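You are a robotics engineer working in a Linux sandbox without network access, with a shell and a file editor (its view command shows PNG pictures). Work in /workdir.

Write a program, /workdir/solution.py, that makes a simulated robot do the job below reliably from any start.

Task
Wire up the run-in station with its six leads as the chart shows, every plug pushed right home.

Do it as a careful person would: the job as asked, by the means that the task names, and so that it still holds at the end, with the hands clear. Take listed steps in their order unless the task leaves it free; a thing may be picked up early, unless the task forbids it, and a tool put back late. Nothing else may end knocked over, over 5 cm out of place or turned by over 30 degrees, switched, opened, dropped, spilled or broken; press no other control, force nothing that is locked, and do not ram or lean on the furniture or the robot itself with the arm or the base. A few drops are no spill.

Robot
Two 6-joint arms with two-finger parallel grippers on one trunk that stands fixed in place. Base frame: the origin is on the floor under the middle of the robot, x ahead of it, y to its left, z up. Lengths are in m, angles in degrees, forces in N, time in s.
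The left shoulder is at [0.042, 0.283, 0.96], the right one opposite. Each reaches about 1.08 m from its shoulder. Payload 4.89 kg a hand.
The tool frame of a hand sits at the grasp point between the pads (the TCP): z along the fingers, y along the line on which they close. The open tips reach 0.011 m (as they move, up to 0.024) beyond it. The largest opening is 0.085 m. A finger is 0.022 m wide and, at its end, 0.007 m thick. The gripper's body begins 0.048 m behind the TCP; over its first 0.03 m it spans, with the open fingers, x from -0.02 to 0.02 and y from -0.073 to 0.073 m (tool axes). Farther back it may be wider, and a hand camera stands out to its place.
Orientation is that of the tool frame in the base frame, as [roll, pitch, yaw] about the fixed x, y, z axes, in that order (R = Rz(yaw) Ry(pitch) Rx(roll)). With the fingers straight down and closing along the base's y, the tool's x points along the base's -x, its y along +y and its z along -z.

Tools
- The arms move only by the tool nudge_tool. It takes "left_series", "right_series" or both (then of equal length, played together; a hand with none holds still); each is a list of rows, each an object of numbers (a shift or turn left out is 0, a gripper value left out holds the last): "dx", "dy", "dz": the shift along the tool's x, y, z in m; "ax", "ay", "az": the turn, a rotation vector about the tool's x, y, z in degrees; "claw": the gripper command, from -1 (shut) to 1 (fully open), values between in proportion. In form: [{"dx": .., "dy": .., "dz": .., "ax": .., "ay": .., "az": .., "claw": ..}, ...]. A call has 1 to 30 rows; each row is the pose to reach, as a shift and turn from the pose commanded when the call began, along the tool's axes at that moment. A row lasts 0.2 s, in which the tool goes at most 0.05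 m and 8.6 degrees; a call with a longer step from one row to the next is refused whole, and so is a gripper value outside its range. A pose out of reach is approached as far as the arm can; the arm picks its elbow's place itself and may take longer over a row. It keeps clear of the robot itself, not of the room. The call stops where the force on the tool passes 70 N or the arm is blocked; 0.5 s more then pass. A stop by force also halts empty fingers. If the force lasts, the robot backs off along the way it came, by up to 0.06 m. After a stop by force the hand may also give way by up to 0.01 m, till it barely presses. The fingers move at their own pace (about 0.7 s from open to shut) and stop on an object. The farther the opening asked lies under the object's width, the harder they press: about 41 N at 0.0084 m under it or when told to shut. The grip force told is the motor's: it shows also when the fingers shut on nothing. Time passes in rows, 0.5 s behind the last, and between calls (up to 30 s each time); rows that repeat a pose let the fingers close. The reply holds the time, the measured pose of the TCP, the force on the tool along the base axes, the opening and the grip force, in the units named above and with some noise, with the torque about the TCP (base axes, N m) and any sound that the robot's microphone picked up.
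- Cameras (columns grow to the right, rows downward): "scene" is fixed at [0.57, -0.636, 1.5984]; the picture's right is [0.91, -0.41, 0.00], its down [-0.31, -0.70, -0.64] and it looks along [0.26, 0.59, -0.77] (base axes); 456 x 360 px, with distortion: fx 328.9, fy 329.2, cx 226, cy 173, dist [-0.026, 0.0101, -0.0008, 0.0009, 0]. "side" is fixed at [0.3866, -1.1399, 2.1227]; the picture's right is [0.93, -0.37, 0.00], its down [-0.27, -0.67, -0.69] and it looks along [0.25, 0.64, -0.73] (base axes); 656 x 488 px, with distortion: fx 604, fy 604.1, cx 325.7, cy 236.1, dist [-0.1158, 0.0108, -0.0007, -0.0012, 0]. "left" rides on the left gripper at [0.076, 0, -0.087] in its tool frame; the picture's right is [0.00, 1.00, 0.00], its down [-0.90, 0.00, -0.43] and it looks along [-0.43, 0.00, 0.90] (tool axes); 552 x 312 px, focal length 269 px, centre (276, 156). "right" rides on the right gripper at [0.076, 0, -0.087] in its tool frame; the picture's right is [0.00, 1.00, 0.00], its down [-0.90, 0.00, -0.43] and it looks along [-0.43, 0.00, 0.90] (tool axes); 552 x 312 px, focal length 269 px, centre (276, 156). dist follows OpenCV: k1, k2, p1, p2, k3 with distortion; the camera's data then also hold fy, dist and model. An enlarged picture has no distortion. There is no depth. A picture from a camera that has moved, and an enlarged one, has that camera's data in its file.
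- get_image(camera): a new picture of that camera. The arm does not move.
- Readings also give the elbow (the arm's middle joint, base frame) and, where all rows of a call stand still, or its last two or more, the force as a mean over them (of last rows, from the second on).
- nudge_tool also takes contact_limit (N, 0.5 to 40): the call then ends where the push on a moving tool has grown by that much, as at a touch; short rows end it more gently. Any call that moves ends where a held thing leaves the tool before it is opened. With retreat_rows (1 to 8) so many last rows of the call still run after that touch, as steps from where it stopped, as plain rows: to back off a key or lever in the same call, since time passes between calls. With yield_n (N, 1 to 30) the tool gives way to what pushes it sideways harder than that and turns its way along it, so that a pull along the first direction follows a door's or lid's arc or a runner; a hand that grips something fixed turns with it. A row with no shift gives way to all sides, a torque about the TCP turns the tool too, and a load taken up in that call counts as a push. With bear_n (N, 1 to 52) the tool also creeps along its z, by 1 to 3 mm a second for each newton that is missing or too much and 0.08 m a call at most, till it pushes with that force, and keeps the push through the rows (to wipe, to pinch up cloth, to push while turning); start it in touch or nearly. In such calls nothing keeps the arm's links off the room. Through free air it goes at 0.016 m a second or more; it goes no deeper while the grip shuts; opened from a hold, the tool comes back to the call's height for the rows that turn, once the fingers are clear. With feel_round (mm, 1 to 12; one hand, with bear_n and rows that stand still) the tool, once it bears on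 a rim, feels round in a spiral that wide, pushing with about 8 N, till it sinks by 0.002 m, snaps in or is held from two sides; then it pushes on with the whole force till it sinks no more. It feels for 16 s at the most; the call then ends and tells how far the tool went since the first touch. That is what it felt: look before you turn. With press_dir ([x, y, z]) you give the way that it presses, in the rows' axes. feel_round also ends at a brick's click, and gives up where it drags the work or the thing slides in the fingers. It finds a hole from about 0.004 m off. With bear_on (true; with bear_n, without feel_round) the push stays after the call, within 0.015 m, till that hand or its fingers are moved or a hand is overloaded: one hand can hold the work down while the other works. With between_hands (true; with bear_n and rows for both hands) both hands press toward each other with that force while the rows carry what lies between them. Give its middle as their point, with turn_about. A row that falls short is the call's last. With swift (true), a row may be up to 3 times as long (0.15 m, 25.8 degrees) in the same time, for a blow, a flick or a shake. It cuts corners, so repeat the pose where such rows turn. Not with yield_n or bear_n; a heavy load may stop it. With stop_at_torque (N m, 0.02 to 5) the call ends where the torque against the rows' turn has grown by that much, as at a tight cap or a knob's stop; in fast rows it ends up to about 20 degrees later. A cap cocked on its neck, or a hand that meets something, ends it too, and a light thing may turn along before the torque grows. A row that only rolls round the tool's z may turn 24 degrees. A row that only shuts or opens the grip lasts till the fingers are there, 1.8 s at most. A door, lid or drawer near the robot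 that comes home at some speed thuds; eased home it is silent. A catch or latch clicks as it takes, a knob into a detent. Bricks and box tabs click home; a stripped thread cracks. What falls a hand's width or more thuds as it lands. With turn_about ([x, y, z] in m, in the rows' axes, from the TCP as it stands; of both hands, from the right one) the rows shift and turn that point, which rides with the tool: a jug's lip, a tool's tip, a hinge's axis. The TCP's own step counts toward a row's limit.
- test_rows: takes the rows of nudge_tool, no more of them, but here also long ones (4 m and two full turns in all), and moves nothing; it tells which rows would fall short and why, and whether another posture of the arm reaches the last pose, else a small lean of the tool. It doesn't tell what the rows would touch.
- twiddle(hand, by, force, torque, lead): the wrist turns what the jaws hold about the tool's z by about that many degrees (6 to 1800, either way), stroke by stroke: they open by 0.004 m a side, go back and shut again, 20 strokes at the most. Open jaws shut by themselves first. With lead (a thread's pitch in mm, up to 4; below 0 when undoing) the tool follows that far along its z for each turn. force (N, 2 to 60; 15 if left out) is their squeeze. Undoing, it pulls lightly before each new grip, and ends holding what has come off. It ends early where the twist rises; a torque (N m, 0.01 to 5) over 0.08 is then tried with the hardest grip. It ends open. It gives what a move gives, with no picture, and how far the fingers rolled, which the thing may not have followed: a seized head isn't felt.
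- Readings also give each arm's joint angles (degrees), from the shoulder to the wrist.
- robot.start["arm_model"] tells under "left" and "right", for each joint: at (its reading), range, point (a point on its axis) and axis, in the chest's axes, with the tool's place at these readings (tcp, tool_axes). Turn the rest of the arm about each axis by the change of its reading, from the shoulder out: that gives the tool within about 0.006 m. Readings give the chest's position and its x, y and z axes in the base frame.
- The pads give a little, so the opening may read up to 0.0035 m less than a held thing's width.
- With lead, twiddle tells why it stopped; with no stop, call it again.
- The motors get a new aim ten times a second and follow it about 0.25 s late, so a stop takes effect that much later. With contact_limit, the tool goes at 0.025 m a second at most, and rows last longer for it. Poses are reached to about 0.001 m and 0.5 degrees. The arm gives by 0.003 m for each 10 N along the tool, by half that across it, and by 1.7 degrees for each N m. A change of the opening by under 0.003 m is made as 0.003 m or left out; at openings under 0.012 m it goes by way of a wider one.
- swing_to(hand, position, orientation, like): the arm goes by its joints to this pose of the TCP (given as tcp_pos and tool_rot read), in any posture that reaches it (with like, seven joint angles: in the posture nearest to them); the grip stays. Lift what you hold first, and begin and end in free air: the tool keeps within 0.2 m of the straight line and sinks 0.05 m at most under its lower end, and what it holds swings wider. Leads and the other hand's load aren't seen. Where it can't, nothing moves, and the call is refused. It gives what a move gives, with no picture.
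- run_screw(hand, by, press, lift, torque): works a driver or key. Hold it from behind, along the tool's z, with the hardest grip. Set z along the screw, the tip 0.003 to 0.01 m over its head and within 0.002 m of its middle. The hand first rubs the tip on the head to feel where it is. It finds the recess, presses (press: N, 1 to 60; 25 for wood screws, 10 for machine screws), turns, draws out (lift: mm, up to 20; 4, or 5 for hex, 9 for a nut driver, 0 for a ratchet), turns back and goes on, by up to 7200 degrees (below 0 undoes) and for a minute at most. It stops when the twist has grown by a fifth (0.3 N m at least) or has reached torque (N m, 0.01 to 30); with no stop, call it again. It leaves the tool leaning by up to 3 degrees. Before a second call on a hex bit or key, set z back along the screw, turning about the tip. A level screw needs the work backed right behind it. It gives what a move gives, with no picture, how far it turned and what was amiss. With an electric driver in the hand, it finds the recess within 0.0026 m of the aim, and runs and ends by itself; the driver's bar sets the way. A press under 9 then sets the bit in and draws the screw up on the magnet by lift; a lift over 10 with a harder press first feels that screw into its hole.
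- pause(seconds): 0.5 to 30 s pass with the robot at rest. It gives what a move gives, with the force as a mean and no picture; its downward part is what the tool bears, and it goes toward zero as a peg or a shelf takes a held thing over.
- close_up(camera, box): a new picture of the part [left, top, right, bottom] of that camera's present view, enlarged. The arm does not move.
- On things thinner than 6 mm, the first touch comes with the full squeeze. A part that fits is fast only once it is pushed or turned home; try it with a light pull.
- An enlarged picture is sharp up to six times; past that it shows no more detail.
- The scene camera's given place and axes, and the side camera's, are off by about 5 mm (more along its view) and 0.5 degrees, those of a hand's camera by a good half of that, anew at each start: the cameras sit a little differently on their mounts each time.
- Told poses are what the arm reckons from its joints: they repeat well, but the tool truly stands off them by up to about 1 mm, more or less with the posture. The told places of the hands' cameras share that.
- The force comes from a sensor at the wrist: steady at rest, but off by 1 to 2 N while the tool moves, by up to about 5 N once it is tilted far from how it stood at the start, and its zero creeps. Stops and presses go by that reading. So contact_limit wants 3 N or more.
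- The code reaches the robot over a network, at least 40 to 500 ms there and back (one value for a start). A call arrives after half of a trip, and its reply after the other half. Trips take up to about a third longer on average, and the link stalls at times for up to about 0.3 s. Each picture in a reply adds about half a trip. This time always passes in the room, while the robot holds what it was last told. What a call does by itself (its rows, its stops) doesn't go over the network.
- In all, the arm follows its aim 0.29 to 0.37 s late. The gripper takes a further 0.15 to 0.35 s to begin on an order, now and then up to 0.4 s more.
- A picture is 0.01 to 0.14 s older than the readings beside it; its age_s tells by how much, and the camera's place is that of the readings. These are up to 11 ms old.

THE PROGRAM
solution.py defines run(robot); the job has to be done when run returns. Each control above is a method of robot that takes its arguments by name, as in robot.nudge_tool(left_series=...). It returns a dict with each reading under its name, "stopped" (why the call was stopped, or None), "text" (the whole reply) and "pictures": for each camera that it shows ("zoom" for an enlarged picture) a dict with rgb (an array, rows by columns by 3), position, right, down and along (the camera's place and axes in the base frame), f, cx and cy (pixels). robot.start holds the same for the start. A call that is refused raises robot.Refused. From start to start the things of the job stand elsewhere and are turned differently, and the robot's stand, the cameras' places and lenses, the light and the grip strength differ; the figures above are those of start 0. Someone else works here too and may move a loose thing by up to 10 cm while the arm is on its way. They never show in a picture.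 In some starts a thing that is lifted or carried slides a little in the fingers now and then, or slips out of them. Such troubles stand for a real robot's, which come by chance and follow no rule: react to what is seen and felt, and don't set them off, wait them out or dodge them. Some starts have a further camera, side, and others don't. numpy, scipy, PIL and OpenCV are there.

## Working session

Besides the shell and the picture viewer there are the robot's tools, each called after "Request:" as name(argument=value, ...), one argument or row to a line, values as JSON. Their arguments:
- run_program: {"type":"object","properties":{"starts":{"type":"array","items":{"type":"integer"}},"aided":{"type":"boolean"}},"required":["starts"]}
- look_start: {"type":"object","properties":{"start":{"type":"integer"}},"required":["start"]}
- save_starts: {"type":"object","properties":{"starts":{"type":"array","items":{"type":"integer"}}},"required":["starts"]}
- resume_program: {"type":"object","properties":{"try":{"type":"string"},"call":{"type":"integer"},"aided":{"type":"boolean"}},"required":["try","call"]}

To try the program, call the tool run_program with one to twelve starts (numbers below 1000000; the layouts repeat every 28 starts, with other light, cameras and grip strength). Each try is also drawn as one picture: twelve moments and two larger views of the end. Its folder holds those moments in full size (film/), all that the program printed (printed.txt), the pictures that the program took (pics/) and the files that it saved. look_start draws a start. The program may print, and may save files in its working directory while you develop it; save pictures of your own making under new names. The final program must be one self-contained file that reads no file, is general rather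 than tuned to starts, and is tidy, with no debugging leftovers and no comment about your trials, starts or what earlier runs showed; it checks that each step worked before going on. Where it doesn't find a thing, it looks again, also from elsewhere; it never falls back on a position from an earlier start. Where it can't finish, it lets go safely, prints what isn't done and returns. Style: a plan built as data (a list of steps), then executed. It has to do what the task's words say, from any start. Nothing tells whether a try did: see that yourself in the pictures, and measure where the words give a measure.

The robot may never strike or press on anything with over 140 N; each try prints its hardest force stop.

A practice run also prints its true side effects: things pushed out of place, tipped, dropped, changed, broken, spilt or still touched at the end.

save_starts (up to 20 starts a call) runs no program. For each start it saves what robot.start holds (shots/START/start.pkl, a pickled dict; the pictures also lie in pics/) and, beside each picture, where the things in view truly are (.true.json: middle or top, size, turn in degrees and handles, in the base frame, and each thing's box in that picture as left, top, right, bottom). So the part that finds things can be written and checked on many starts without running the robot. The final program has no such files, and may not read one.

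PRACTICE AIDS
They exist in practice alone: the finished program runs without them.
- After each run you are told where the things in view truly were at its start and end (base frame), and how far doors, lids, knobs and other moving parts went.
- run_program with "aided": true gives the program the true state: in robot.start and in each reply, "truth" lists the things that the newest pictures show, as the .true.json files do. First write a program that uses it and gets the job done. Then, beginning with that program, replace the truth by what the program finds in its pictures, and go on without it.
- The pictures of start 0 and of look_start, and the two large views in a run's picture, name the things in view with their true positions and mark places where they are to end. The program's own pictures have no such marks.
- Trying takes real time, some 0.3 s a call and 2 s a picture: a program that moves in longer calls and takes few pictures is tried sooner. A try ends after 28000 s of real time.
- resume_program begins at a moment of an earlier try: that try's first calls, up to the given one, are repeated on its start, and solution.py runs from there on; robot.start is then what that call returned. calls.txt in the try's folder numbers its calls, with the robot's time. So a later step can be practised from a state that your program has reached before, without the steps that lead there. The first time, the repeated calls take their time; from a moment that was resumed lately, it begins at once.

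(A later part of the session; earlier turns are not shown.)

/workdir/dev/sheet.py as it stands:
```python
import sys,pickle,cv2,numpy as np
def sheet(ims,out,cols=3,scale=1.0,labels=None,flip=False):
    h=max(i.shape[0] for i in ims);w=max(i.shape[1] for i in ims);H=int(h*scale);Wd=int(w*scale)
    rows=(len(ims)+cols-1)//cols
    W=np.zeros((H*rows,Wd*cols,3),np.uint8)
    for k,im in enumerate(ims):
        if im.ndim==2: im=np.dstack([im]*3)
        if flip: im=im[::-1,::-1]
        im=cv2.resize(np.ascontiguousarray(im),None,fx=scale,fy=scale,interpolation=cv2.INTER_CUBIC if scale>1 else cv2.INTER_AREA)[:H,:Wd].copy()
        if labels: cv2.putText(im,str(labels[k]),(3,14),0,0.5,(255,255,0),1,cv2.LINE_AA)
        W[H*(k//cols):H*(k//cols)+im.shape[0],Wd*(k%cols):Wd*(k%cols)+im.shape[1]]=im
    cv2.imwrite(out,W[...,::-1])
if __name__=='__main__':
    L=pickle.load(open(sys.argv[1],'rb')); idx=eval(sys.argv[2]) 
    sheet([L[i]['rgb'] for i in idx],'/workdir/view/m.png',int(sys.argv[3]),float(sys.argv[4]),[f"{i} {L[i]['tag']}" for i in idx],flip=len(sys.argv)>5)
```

```bash
cd /workdir/dev; cat ov.py; grep "passed its limit" ../runs/034_start*/moves.txt | cut -c1-260
```

```text
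from lib import *
def mosaics(run):
    V=load(run); T=[v for v in V if 'survey' in v.tag and abs(v.point[2])<.01 and min(abs(abs(v.point[1])-.15),abs(abs(v.point[1])-.45))<.01]
    G=[];out=[]
    for v in T:
        if G and v.index==G[-1][-1].index+1 and len(G[-1])<4: G[-1].append(v)
        else: G.append([v])
    for T in G:
        s=level_sheet([-.115,0,.005],(1.32,.33),.0014); P=s.points()
        im=np.zeros(s.size[::-1]+(3,),np.uint8); best=np.full(s.size[::-1],9.)
        for v in T:
            f=v.flatten(s); dd=np.abs(P[...,1]-v.point[1]); m=(f.max(-1)>0)&(dd<best); im[m]=f[m]; best[m]=dd[m]
        out.append((im,f"{run.split('start')[1]} c{T[0].call} t{T[0].clock:.0f}"))
    return out
if __name__=='__main__':
    A=[]
    for a in sys.argv[1:]:
        run,_,sel=a.partition(':'); M=mosaics(run); A+=[M[i] for i in eval(sel) if i<len(M)] if sel else M
    show([a[0] for a in A],2,1,[a[1] for a in A])
../runs/034_start196/moves.txt:494 1016.6 r press<press_home [-23.7  20.3  38.9] [  0.  -42.8   0. ] F [-5.5 -2.9  1.3] g 20.8 31.0 heard: snap stops so far: 1, the hardest at 70 N stopped in row 10 (right hand): the force on the tool passed its limit at 70 N 
../runs/034_start202/moves.txt:1050 2188.8 l set_gap<shut [-169.6  428.4   26.9] [ 69.2  -0.1 -27.8] F [-2.7 -1.3  5.5] g 0.0 20.8 stops so far: 1, the hardest at 70 N stopped in row 1 (left hand): the force on the tool passed its limit at 70 N (the readings
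../runs/034_start210/moves.txt:241 593.5 r rake<set_free [-29.3 -25.8  36.6] [-0.4 -7.6 -0.1] F [-0.9  0.4  1.7] g 0.0 22.2 stops so far: 1, the hardest at 70 N stopped in row 8 (right hand): the force on the tool passed its limit at 70 N (the reading
```

```bash
cd /workdir/dev; python ov.py 034_start199; sed -n 108,150p ../runs/034_start199/notes.txt | cut -c1-200; sed -n '/^34[0-9] /,/^41[0-9] /p' ../runs/034_start199/moves.txt | cut -c1-200
```

```text
341 v94 survey blue [[-100, 90, 6, 82], [-134, -442, 6, -90]]
341 v94 survey red [[-89, 545, 6, 90], [-73, 13, 6, -75]]
341 v94 survey green [[-84, 52, 5, 120], [-89, -469, 5, -97]]
341 v94 survey yellow [[-122, 96, 6, 68], [-177, -429, 6, -90]]
341 v94 STEP connect DRIVER OUT 2 801.0
346 v96 examined red [-70.5  14.8   7.4] [-85.6  -0.8   1.6] True 0.19
346 v96 crowding 0.0 231.75 1.6
349 v97 ways [(34, 'body'), (45, 'rake'), (50, 'cable'), (50, 'rake'), (53, 'cable')]
353 v98 hover red [-0.5  0.4 -0.  -0.   0.   0.2] 0.17
355 v98 touch -0.6 8.4
357 v98 closed 21.2 38.5
357 v98 move aside red [-70.5  14.8   7.4] [-195.     5.3    5.5] -90.0 roll 0
368 v100 examined red [-194.9    3.9    6.7] [-87.8   2.5   1.4] True 0.19
368 v100 crowding 0.0 155.25 1.0
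371 v101 ways [(41, 'cable'), (43, 'cable'), (46, 'cable'), (50, 'cable'), (53, 'cable')]
376 v101 touch -0.3 2.0
378 v101 closed 3.2 38.5
378 v101 move aside red [-194.9    3.9    6.7] [-80.  -46.1   5.5] -90.0 roll 0
389 v103 examined red [-134.4  -17.3    7.7] [-151.2    7.3  -12. ] True 0.2
389 v103 crowding 99.0 90.0 0.2
392 v104 ways [(24, 'body'), (27, 'body'), (33, 'body'), (56, 'cable'), (56, 'cable')]
396 v105 hover red [ 0.5 -0.7 -0.   0.   0.   0.9] 0.17
398 v105 touch 3.0 8.8
400 v105 closed 21.2 38.9
400 v105 move aside red [-134.4  -17.3    7.7] [-190.   -26.9    5.5] -100.0 roll 0
411 v107 examined red [-189.5  -28.6    6.6] [-109.4    2.1    3.8] True 0.17
411 v107 crowding 0.0 0.0 0.4
414 v108 hover red [-0.7  0.1 -0.  -0.1 -0.   0.6] 0.16
416 v108 touch -0.5
418 v108 closed 21.2 39.1
421 v109 in hand red [ 1.9 -0.1  0.3  0.2  0.2 -0.4] 0.11 [-4.2 -0.  22. ] -10.1
423 v110 socket DRIVER OUT 2 [ 0.   0.2 -0.2]
426 v110 entered 2.9 [-6.1 -0.2  0.3] 2
429 v110 captive True
430 v110 pressed 26 4.4 [-1.5 -2.3  1. ] 1
431 v110 pressed 18 4.5 [ 0.1 -1.1 -1.2] 1
434 v110 seated [-5.8 -0.1 22.1] [-1.5 -0.2  0.1]
463 v122 survey black [[-180, 536, 6, 90]]
463 v122 survey white [[-134, 510, 4, 82]]
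463 v122 survey blue [[-100, 90, 6, 82], [-134, -442, 6, -90]]
463 v122 survey red [[-104, 438, 6, 75]]
463 v122 survey green []
463 v122 survey yellow [[-119, 99, 6, 90], [-177, -429, 6, -90]]
340 801.0 r travel<look [  18.5 -300.7  384.7] [ 0.1 -0.1  0.1] F [-0.5 -0.9 -0.5] g 85.3 0.1
342 804.4 r park<make_room [-358.5 -400.1  400.9] [ 0.1 -0.4  0.2] F [ 0.4 -0.3 -0.2] g 85.3 0.0
343 809.0 l travel<look [-80.8   2.4 141.2] [54.9 -0.1 -0. ] F [-0.8 -0.5 -1.3] g 85.3 0.1
345 813.7 l travel<look [-78.7  26.4 141.7] [-54.9  -0.1  -0.2] F [-0.9 -0.6 -0.6] g 85.3 0.0
347 819.6 l park<make_room [-361.   599.5  399.1] [ 0.  -0.3 -0.3] F [-1.2 -0.6 -1.4] g 85.3 0.0
348 823.0 r travel<look [-115.3   13.9  325.9] [ 0.   8.3 -0.4] F [-0.4 -1.  -0.7] g 85.3 0.0
350 827.0 r park<make_room [-361.  -399.8  399.2] [-0.2 -0.2  0.3] F [-0.1 -0.1 -0.2] g 85.3 0.0
351 831.4 l travel<hover [-69.4  -0.9 100.8] [-85.7   0.6  -0.3] F [-0.4 -0.8 -1.7] g 26.4 0.1
352 833.3 l hover<set_free [-68.   -1.7  53.4] [-85.1  -0.5   0.3] F [-1.  -0.7 -1.3] g 26.4 0.0
354 835.9 l touch_down<come_down [-68.3  -1.5  42.2] [-85.7   0.2   0.2] F [-0.9 -0.1 -1.4] g 26.4 0.0
355 839.3 l touch_down<come_down [-69.1  -1.6  23.1] [-85.7   0.2   0.1] F [-1.2  0.2 -0.2] g 26.4 0.2 stopped in row 12 (left hand): the force on the tool changed by as much as was asked; the 
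356 840.6 l shut<take_hold [-69.1  -1.6  23.1] [-85.7   0.2   0.2] F [-1.1 -0.1 -0.6] g 26.4 0.0
357 842.8 l set_gap<shut [-68.9  -2.   24.5] [-85.5   0.    0.1] F [-0.1 -0.   2.1] g 21.2 38.5
358 846.9 l carry<carry_to [-69.1  -1.7  98.3] [-85.5   0.    0.1] F [-1.  -0.7 -1.4] g 21.2 38.6
359 853.1 l carry<carry_to [-195.   -12.4   99.1] [-90.    0.1  -0.5] F [-0.8  0.1 -1.8] g 21.2 38.8
360 856.6 l touch_down<lay_down [-194.7  -12.8   38.3] [-90.   -0.1  -0.1] F [-0.9 -0.8 -0.7] g 21.2 38.8
361 859.6 l touch_down<lay_down [-194.4  -12.1   24.5] [-90.    0.1  -0.6] F [-1.3 -1.1  0.1] g 21.2 38.8 stopped in row 11 (left hand): the force on the tool changed by as much as was asked; the 
362 861.0 l lay_down<set_free [-194.6  -12.3   25.4] [-90.    0.1  -0.5] F [-1.3 -0.4 -0.9] g 21.2 38.7
363 863.0 l let_go<lay_down [-194.5  -12.3   25.4] [-90.    0.1  -0.5] F [-1.3 -0.4 -0.9] g 25.6 0.1
364 865.1 l let_go<lay_down [-194.4  -12.3  104.8] [-90.    0.1  -0.5] F [-1.4 -0.9 -1.1] g 25.6 0.0
365 870.1 l travel<look [-203.    -6.8  141.7] [54.9  0.  -0.2] F [-0.3 -0.7 -0.1] g 85.3 0.0
367 874.8 l travel<look [-202.5   17.4  140.5] [-55.1   0.1   0.1] F [-1.2 -0.3 -1.4] g 85.3 0.0
369 880.8 l park<make_room [-361.2  599.1  399.4] [0.4 0.  0. ] F [-0.8 -0.4 -1.2] g 85.3 0.1
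370 884.1 r travel<look [-117.1    3.8  328.4] [-0.3  8.  -0.4] F [ 1.1 -0.4 -0.5] g 85.3 0.0
372 888.5 r park<make_room [-357.8 -401.7  398.7] [ 0.1 -0.2  0.7] F [-0.5 -0.6 -0.1] g 85.3 0.1
373 893.1 l travel<take_hold [-196.    87.9  104.7] [83.8  0.   0. ] F [-1.2 -0.  -0.9] g 15.2 0.1
374 895.4 l take_hold<set_free [-196.    86.7   53.9] [84.4  0.   0. ] F [-1.3  0.3 -1.1] g 15.2 0.0
375 897.2 l touch_down<come_down [-195.7   87.8   34.4] [84.3  0.  -0. ] F [-0.7 -0.5 -0.4] g 15.2 0.1
376 899.7 l touch_down<come_down [-195.6   86.9   23.7] [84.3  0.  -0. ] F [-1.3 -0.3  0. ] g 15.2 0.0 stopped in row 8 (left hand): the force on the tool changed by as much as was asked; the c
377 901.0 l shut<take_hold [-195.7   86.8   24.8] [84.3  0.  -0. ] F [-1.4 -0.2 -0.4] g 15.2 0.0
378 903.2 l set_gap<shut [-195.7   86.8   24.7] [84.3  0.  -0. ] F [-1.1  0.1 -0.4] g 3.2 38.5
379 907.3 l carry<carry_to [-195.8   86.9   98.7] [84.3  0.  -0. ] F [-0.9 -0.4 -1.6] g 3.2 38.8
380 913.5 l carry<carry_to [-77.4  37.5  97.9] [81.8  0.  -0.2] F [-1.4 -0.1 -0.3] g 3.2 38.4
381 917.1 l touch_down<lay_down [-77.6  37.2  38.4] [81.8  0.  -0.2] F [-0.3 -0.1  0.1] g 3.2 39.1
382 919.9 l touch_down<lay_down [-77.4  37.5  25. ] [81.8  0.1 -0.2] F [-1.4 -0.6  1.7] g 3.2 38.6 stopped in row 10 (left hand): the force on the tool changed by as much as was asked; the 
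383 921.3 l lay_down<set_free [-77.5  37.4  25.3] [81.8  0.  -0.2] F [-1.3 -0.9  0.7] g 3.2 37.8
384 923.4 l let_go<lay_down [-77.5  37.4  25.3] [81.8  0.  -0.2] F [-1.2 -0.9  0. ] g 13.2 0.1
385 925.6 l let_go<lay_down [-77.6  37.2 104.2] [81.8  0.  -0.1] F [-1.2 -0.6 -1. ] g 13.2 0.0
386 927.6 l travel<look [-87.2 -57.3 142. ] [55.1 -0.1  0. ] F [-1.  -0.3 -0.4] g 85.3 0.1
388 932.3 l travel<look [-143.6   -4.7  140.7] [-55.1   0.   -0.2] F [-0.9 -0.9 -0.3] g 85.3 0.0
390 938.4 l park<make_room [-361.3  599.9  399.5] [ 0.   0.1 -0.2] F [-1.5 -0.5 -0.9] g 85.3 0.1
391 942.6 r travel<look [-116.9  -18.6  328.8] [0.  8.  0.1] F [-0.2 -1.  -0.5] g 85.3 0.0
393 947.3 r park<make_room [-358.6 -398.7  401.3] [ 0.   0.1 -0.3] F [ 0.1 -0.4 -0.2] g 85.3 0.0
394 952.5 l travel<hover [-139.6  -20.3  103.6] [29.1 -0.2  0.2] F [-1.3 -0.9 -0.8] g 27.6 0.0
395 955.3 l hover<set_free [-143.6  -22.8   53.2] [28.6  0.2 -0.1] F [-0.6 -0.8 -0.6] g 27.6 0.1
397 957.8 l touch_down<come_down [-143.6  -21.6   42.3] [29.9  0.1  0. ] F [-1.4 -0.5  0. ] g 27.6 0.1
398 961.0 l touch_down<come_down [-143.3  -22.2   26.6] [29.9  0.   0. ] F [-0.9 -0.3  0.5] g 27.6 0.2 stopped in row 12 (left hand): the force on the tool changed by as much as was asked; the 
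399 962.3 l shut<take_hold [-143.4  -22.2   26.7] [29.9  0.1  0. ] F [-0.7 -0.5 -0.2] g 27.6 0.1
400 964.5 l set_gap<shut [-143.3  -22.2   26.7] [29.9  0.1  0. ] F [-0.7 -1.  -0.6] g 21.2 38.9
401 968.5 l carry<carry_to [-144.   -22.2   98.8] [29.9  0.1  0. ] F [-1.3 -1.1 -1.1] g 21.2 38.8
402 971.6 l carry<carry_to [-191.9  -36.3   99.1] [79.7 -0.3 -0.4] F [-0.6 -1.3 -1.2] g 21.2 38.5
403 975.2 l touch_down<lay_down [-192.3  -36.5   37.3] [79.7 -0.3 -0.3] F [-1.2 -0.6  0.2] g 21.2 38.8
404 977.9 l touch_down<lay_down [-191.6  -36.8   26.8] [79.7 -0.3 -0.3] F [-1.1 -0.3 -0.6] g 21.2 39.2 stopped in row 9 (left hand): the force on the tool changed by as much as was asked; the c
405 979.3 l lay_down<set_free [-191.6  -36.9   26.8] [79.7 -0.3 -0.3] F [-1.2 -0.4 -0.5] g 21.2 38.7
406 981.4 l let_go<lay_down [-192.6  -36.5   27.6] [79.7 -0.3 -0.3] F [-1.5 -1.  -0.1] g 26.0 0.0
407 983.5 l let_go<lay_down [-192.4  -36.6  107.3] [79.7 -0.2 -0.3] F [-0.7 -0.1 -0.9] g 26.0 0.0
408 985.5 l travel<look [-197.6  -38.4  140.9] [55.1  0.  -0.2] F [-1.5 -0.4 -0.7] g 85.3 0.0 heard: thud
410 990.3 l travel<look [-197.5  -15.9  140.6] [-55.2  -0.1   0. ] F [-1.6 -0.2 -0.4] g 85.3 0.1
```

View /workdir/view/m.png

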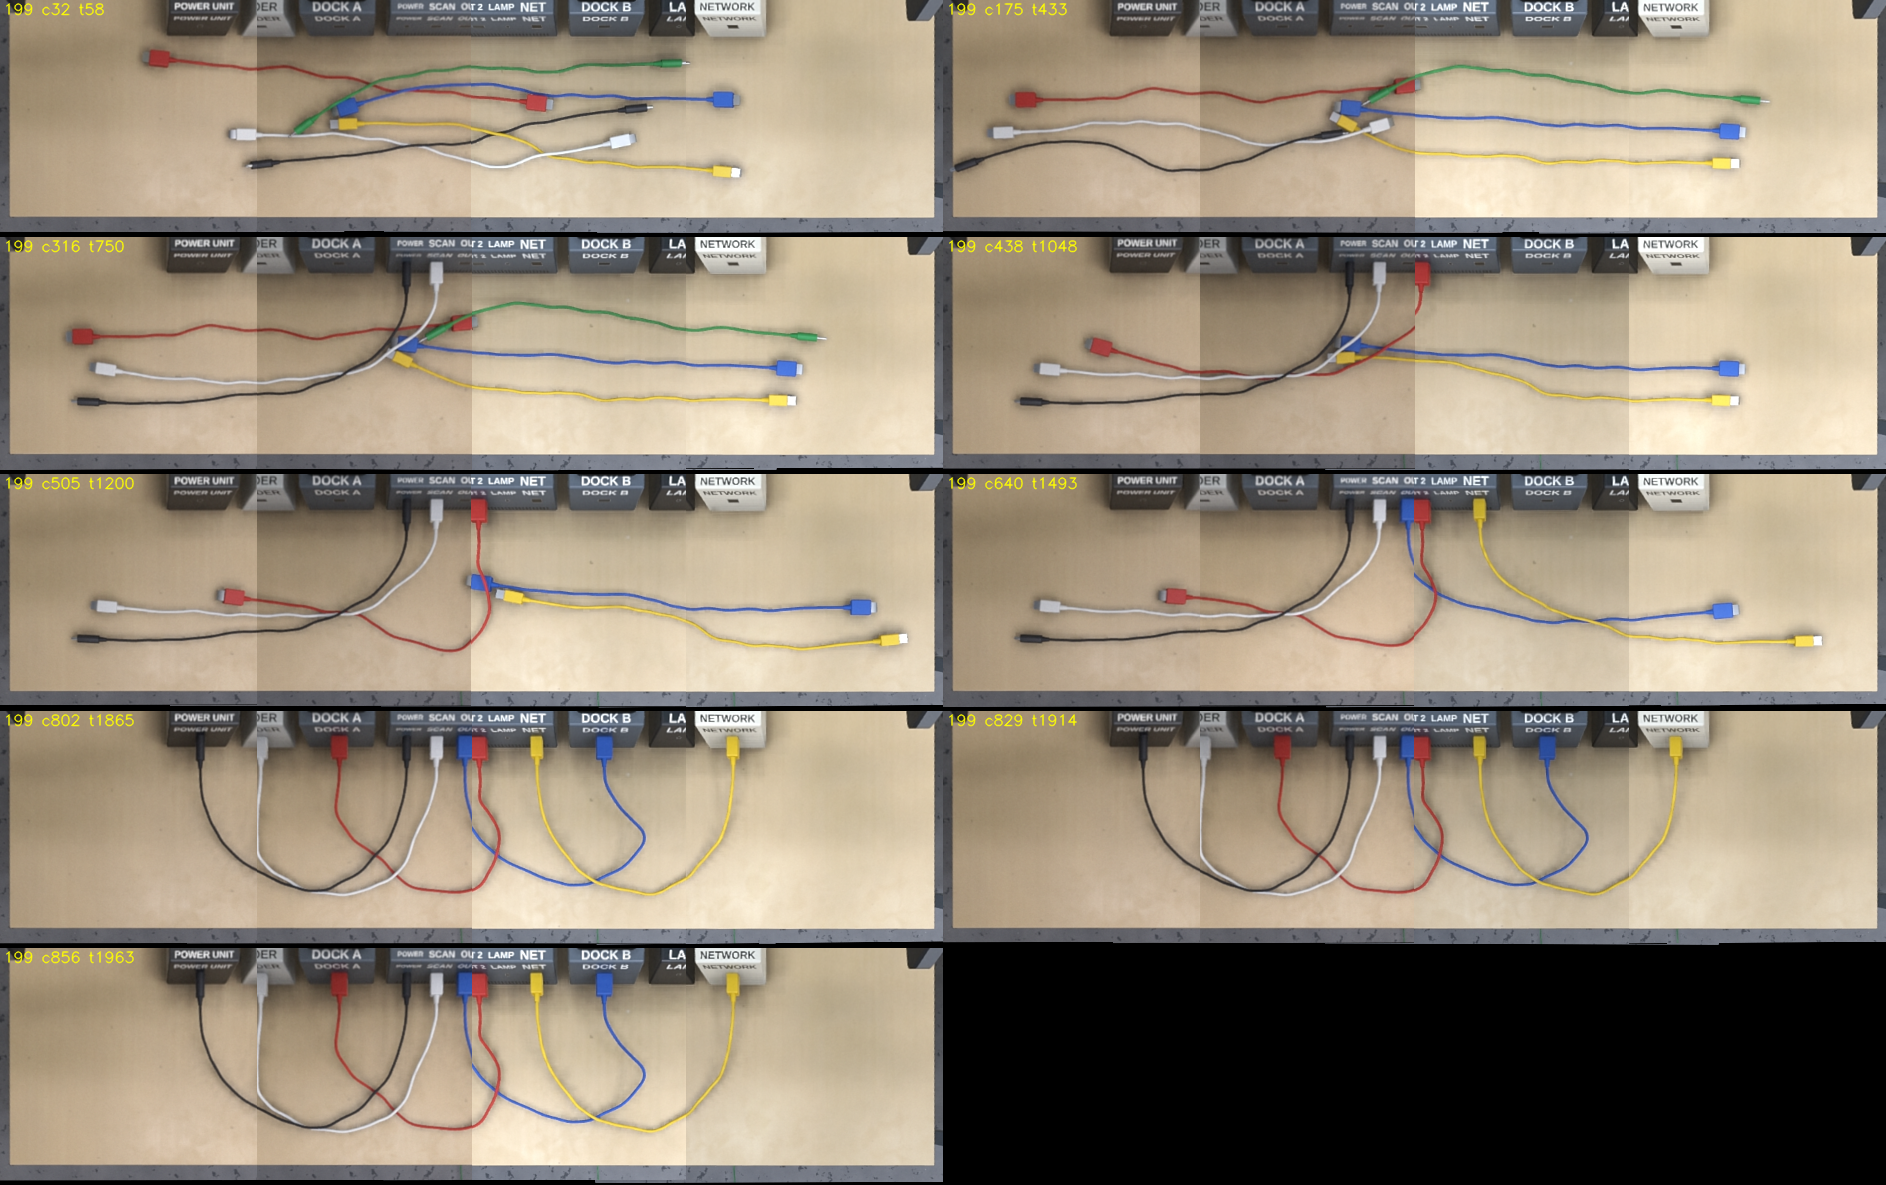

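```bash
cd /workdir/dev; python lib.py 034_start199 "[94,95,96,98,99,100,101,102,103,104,105,106]" 3 1
```

```text
(no output)
```

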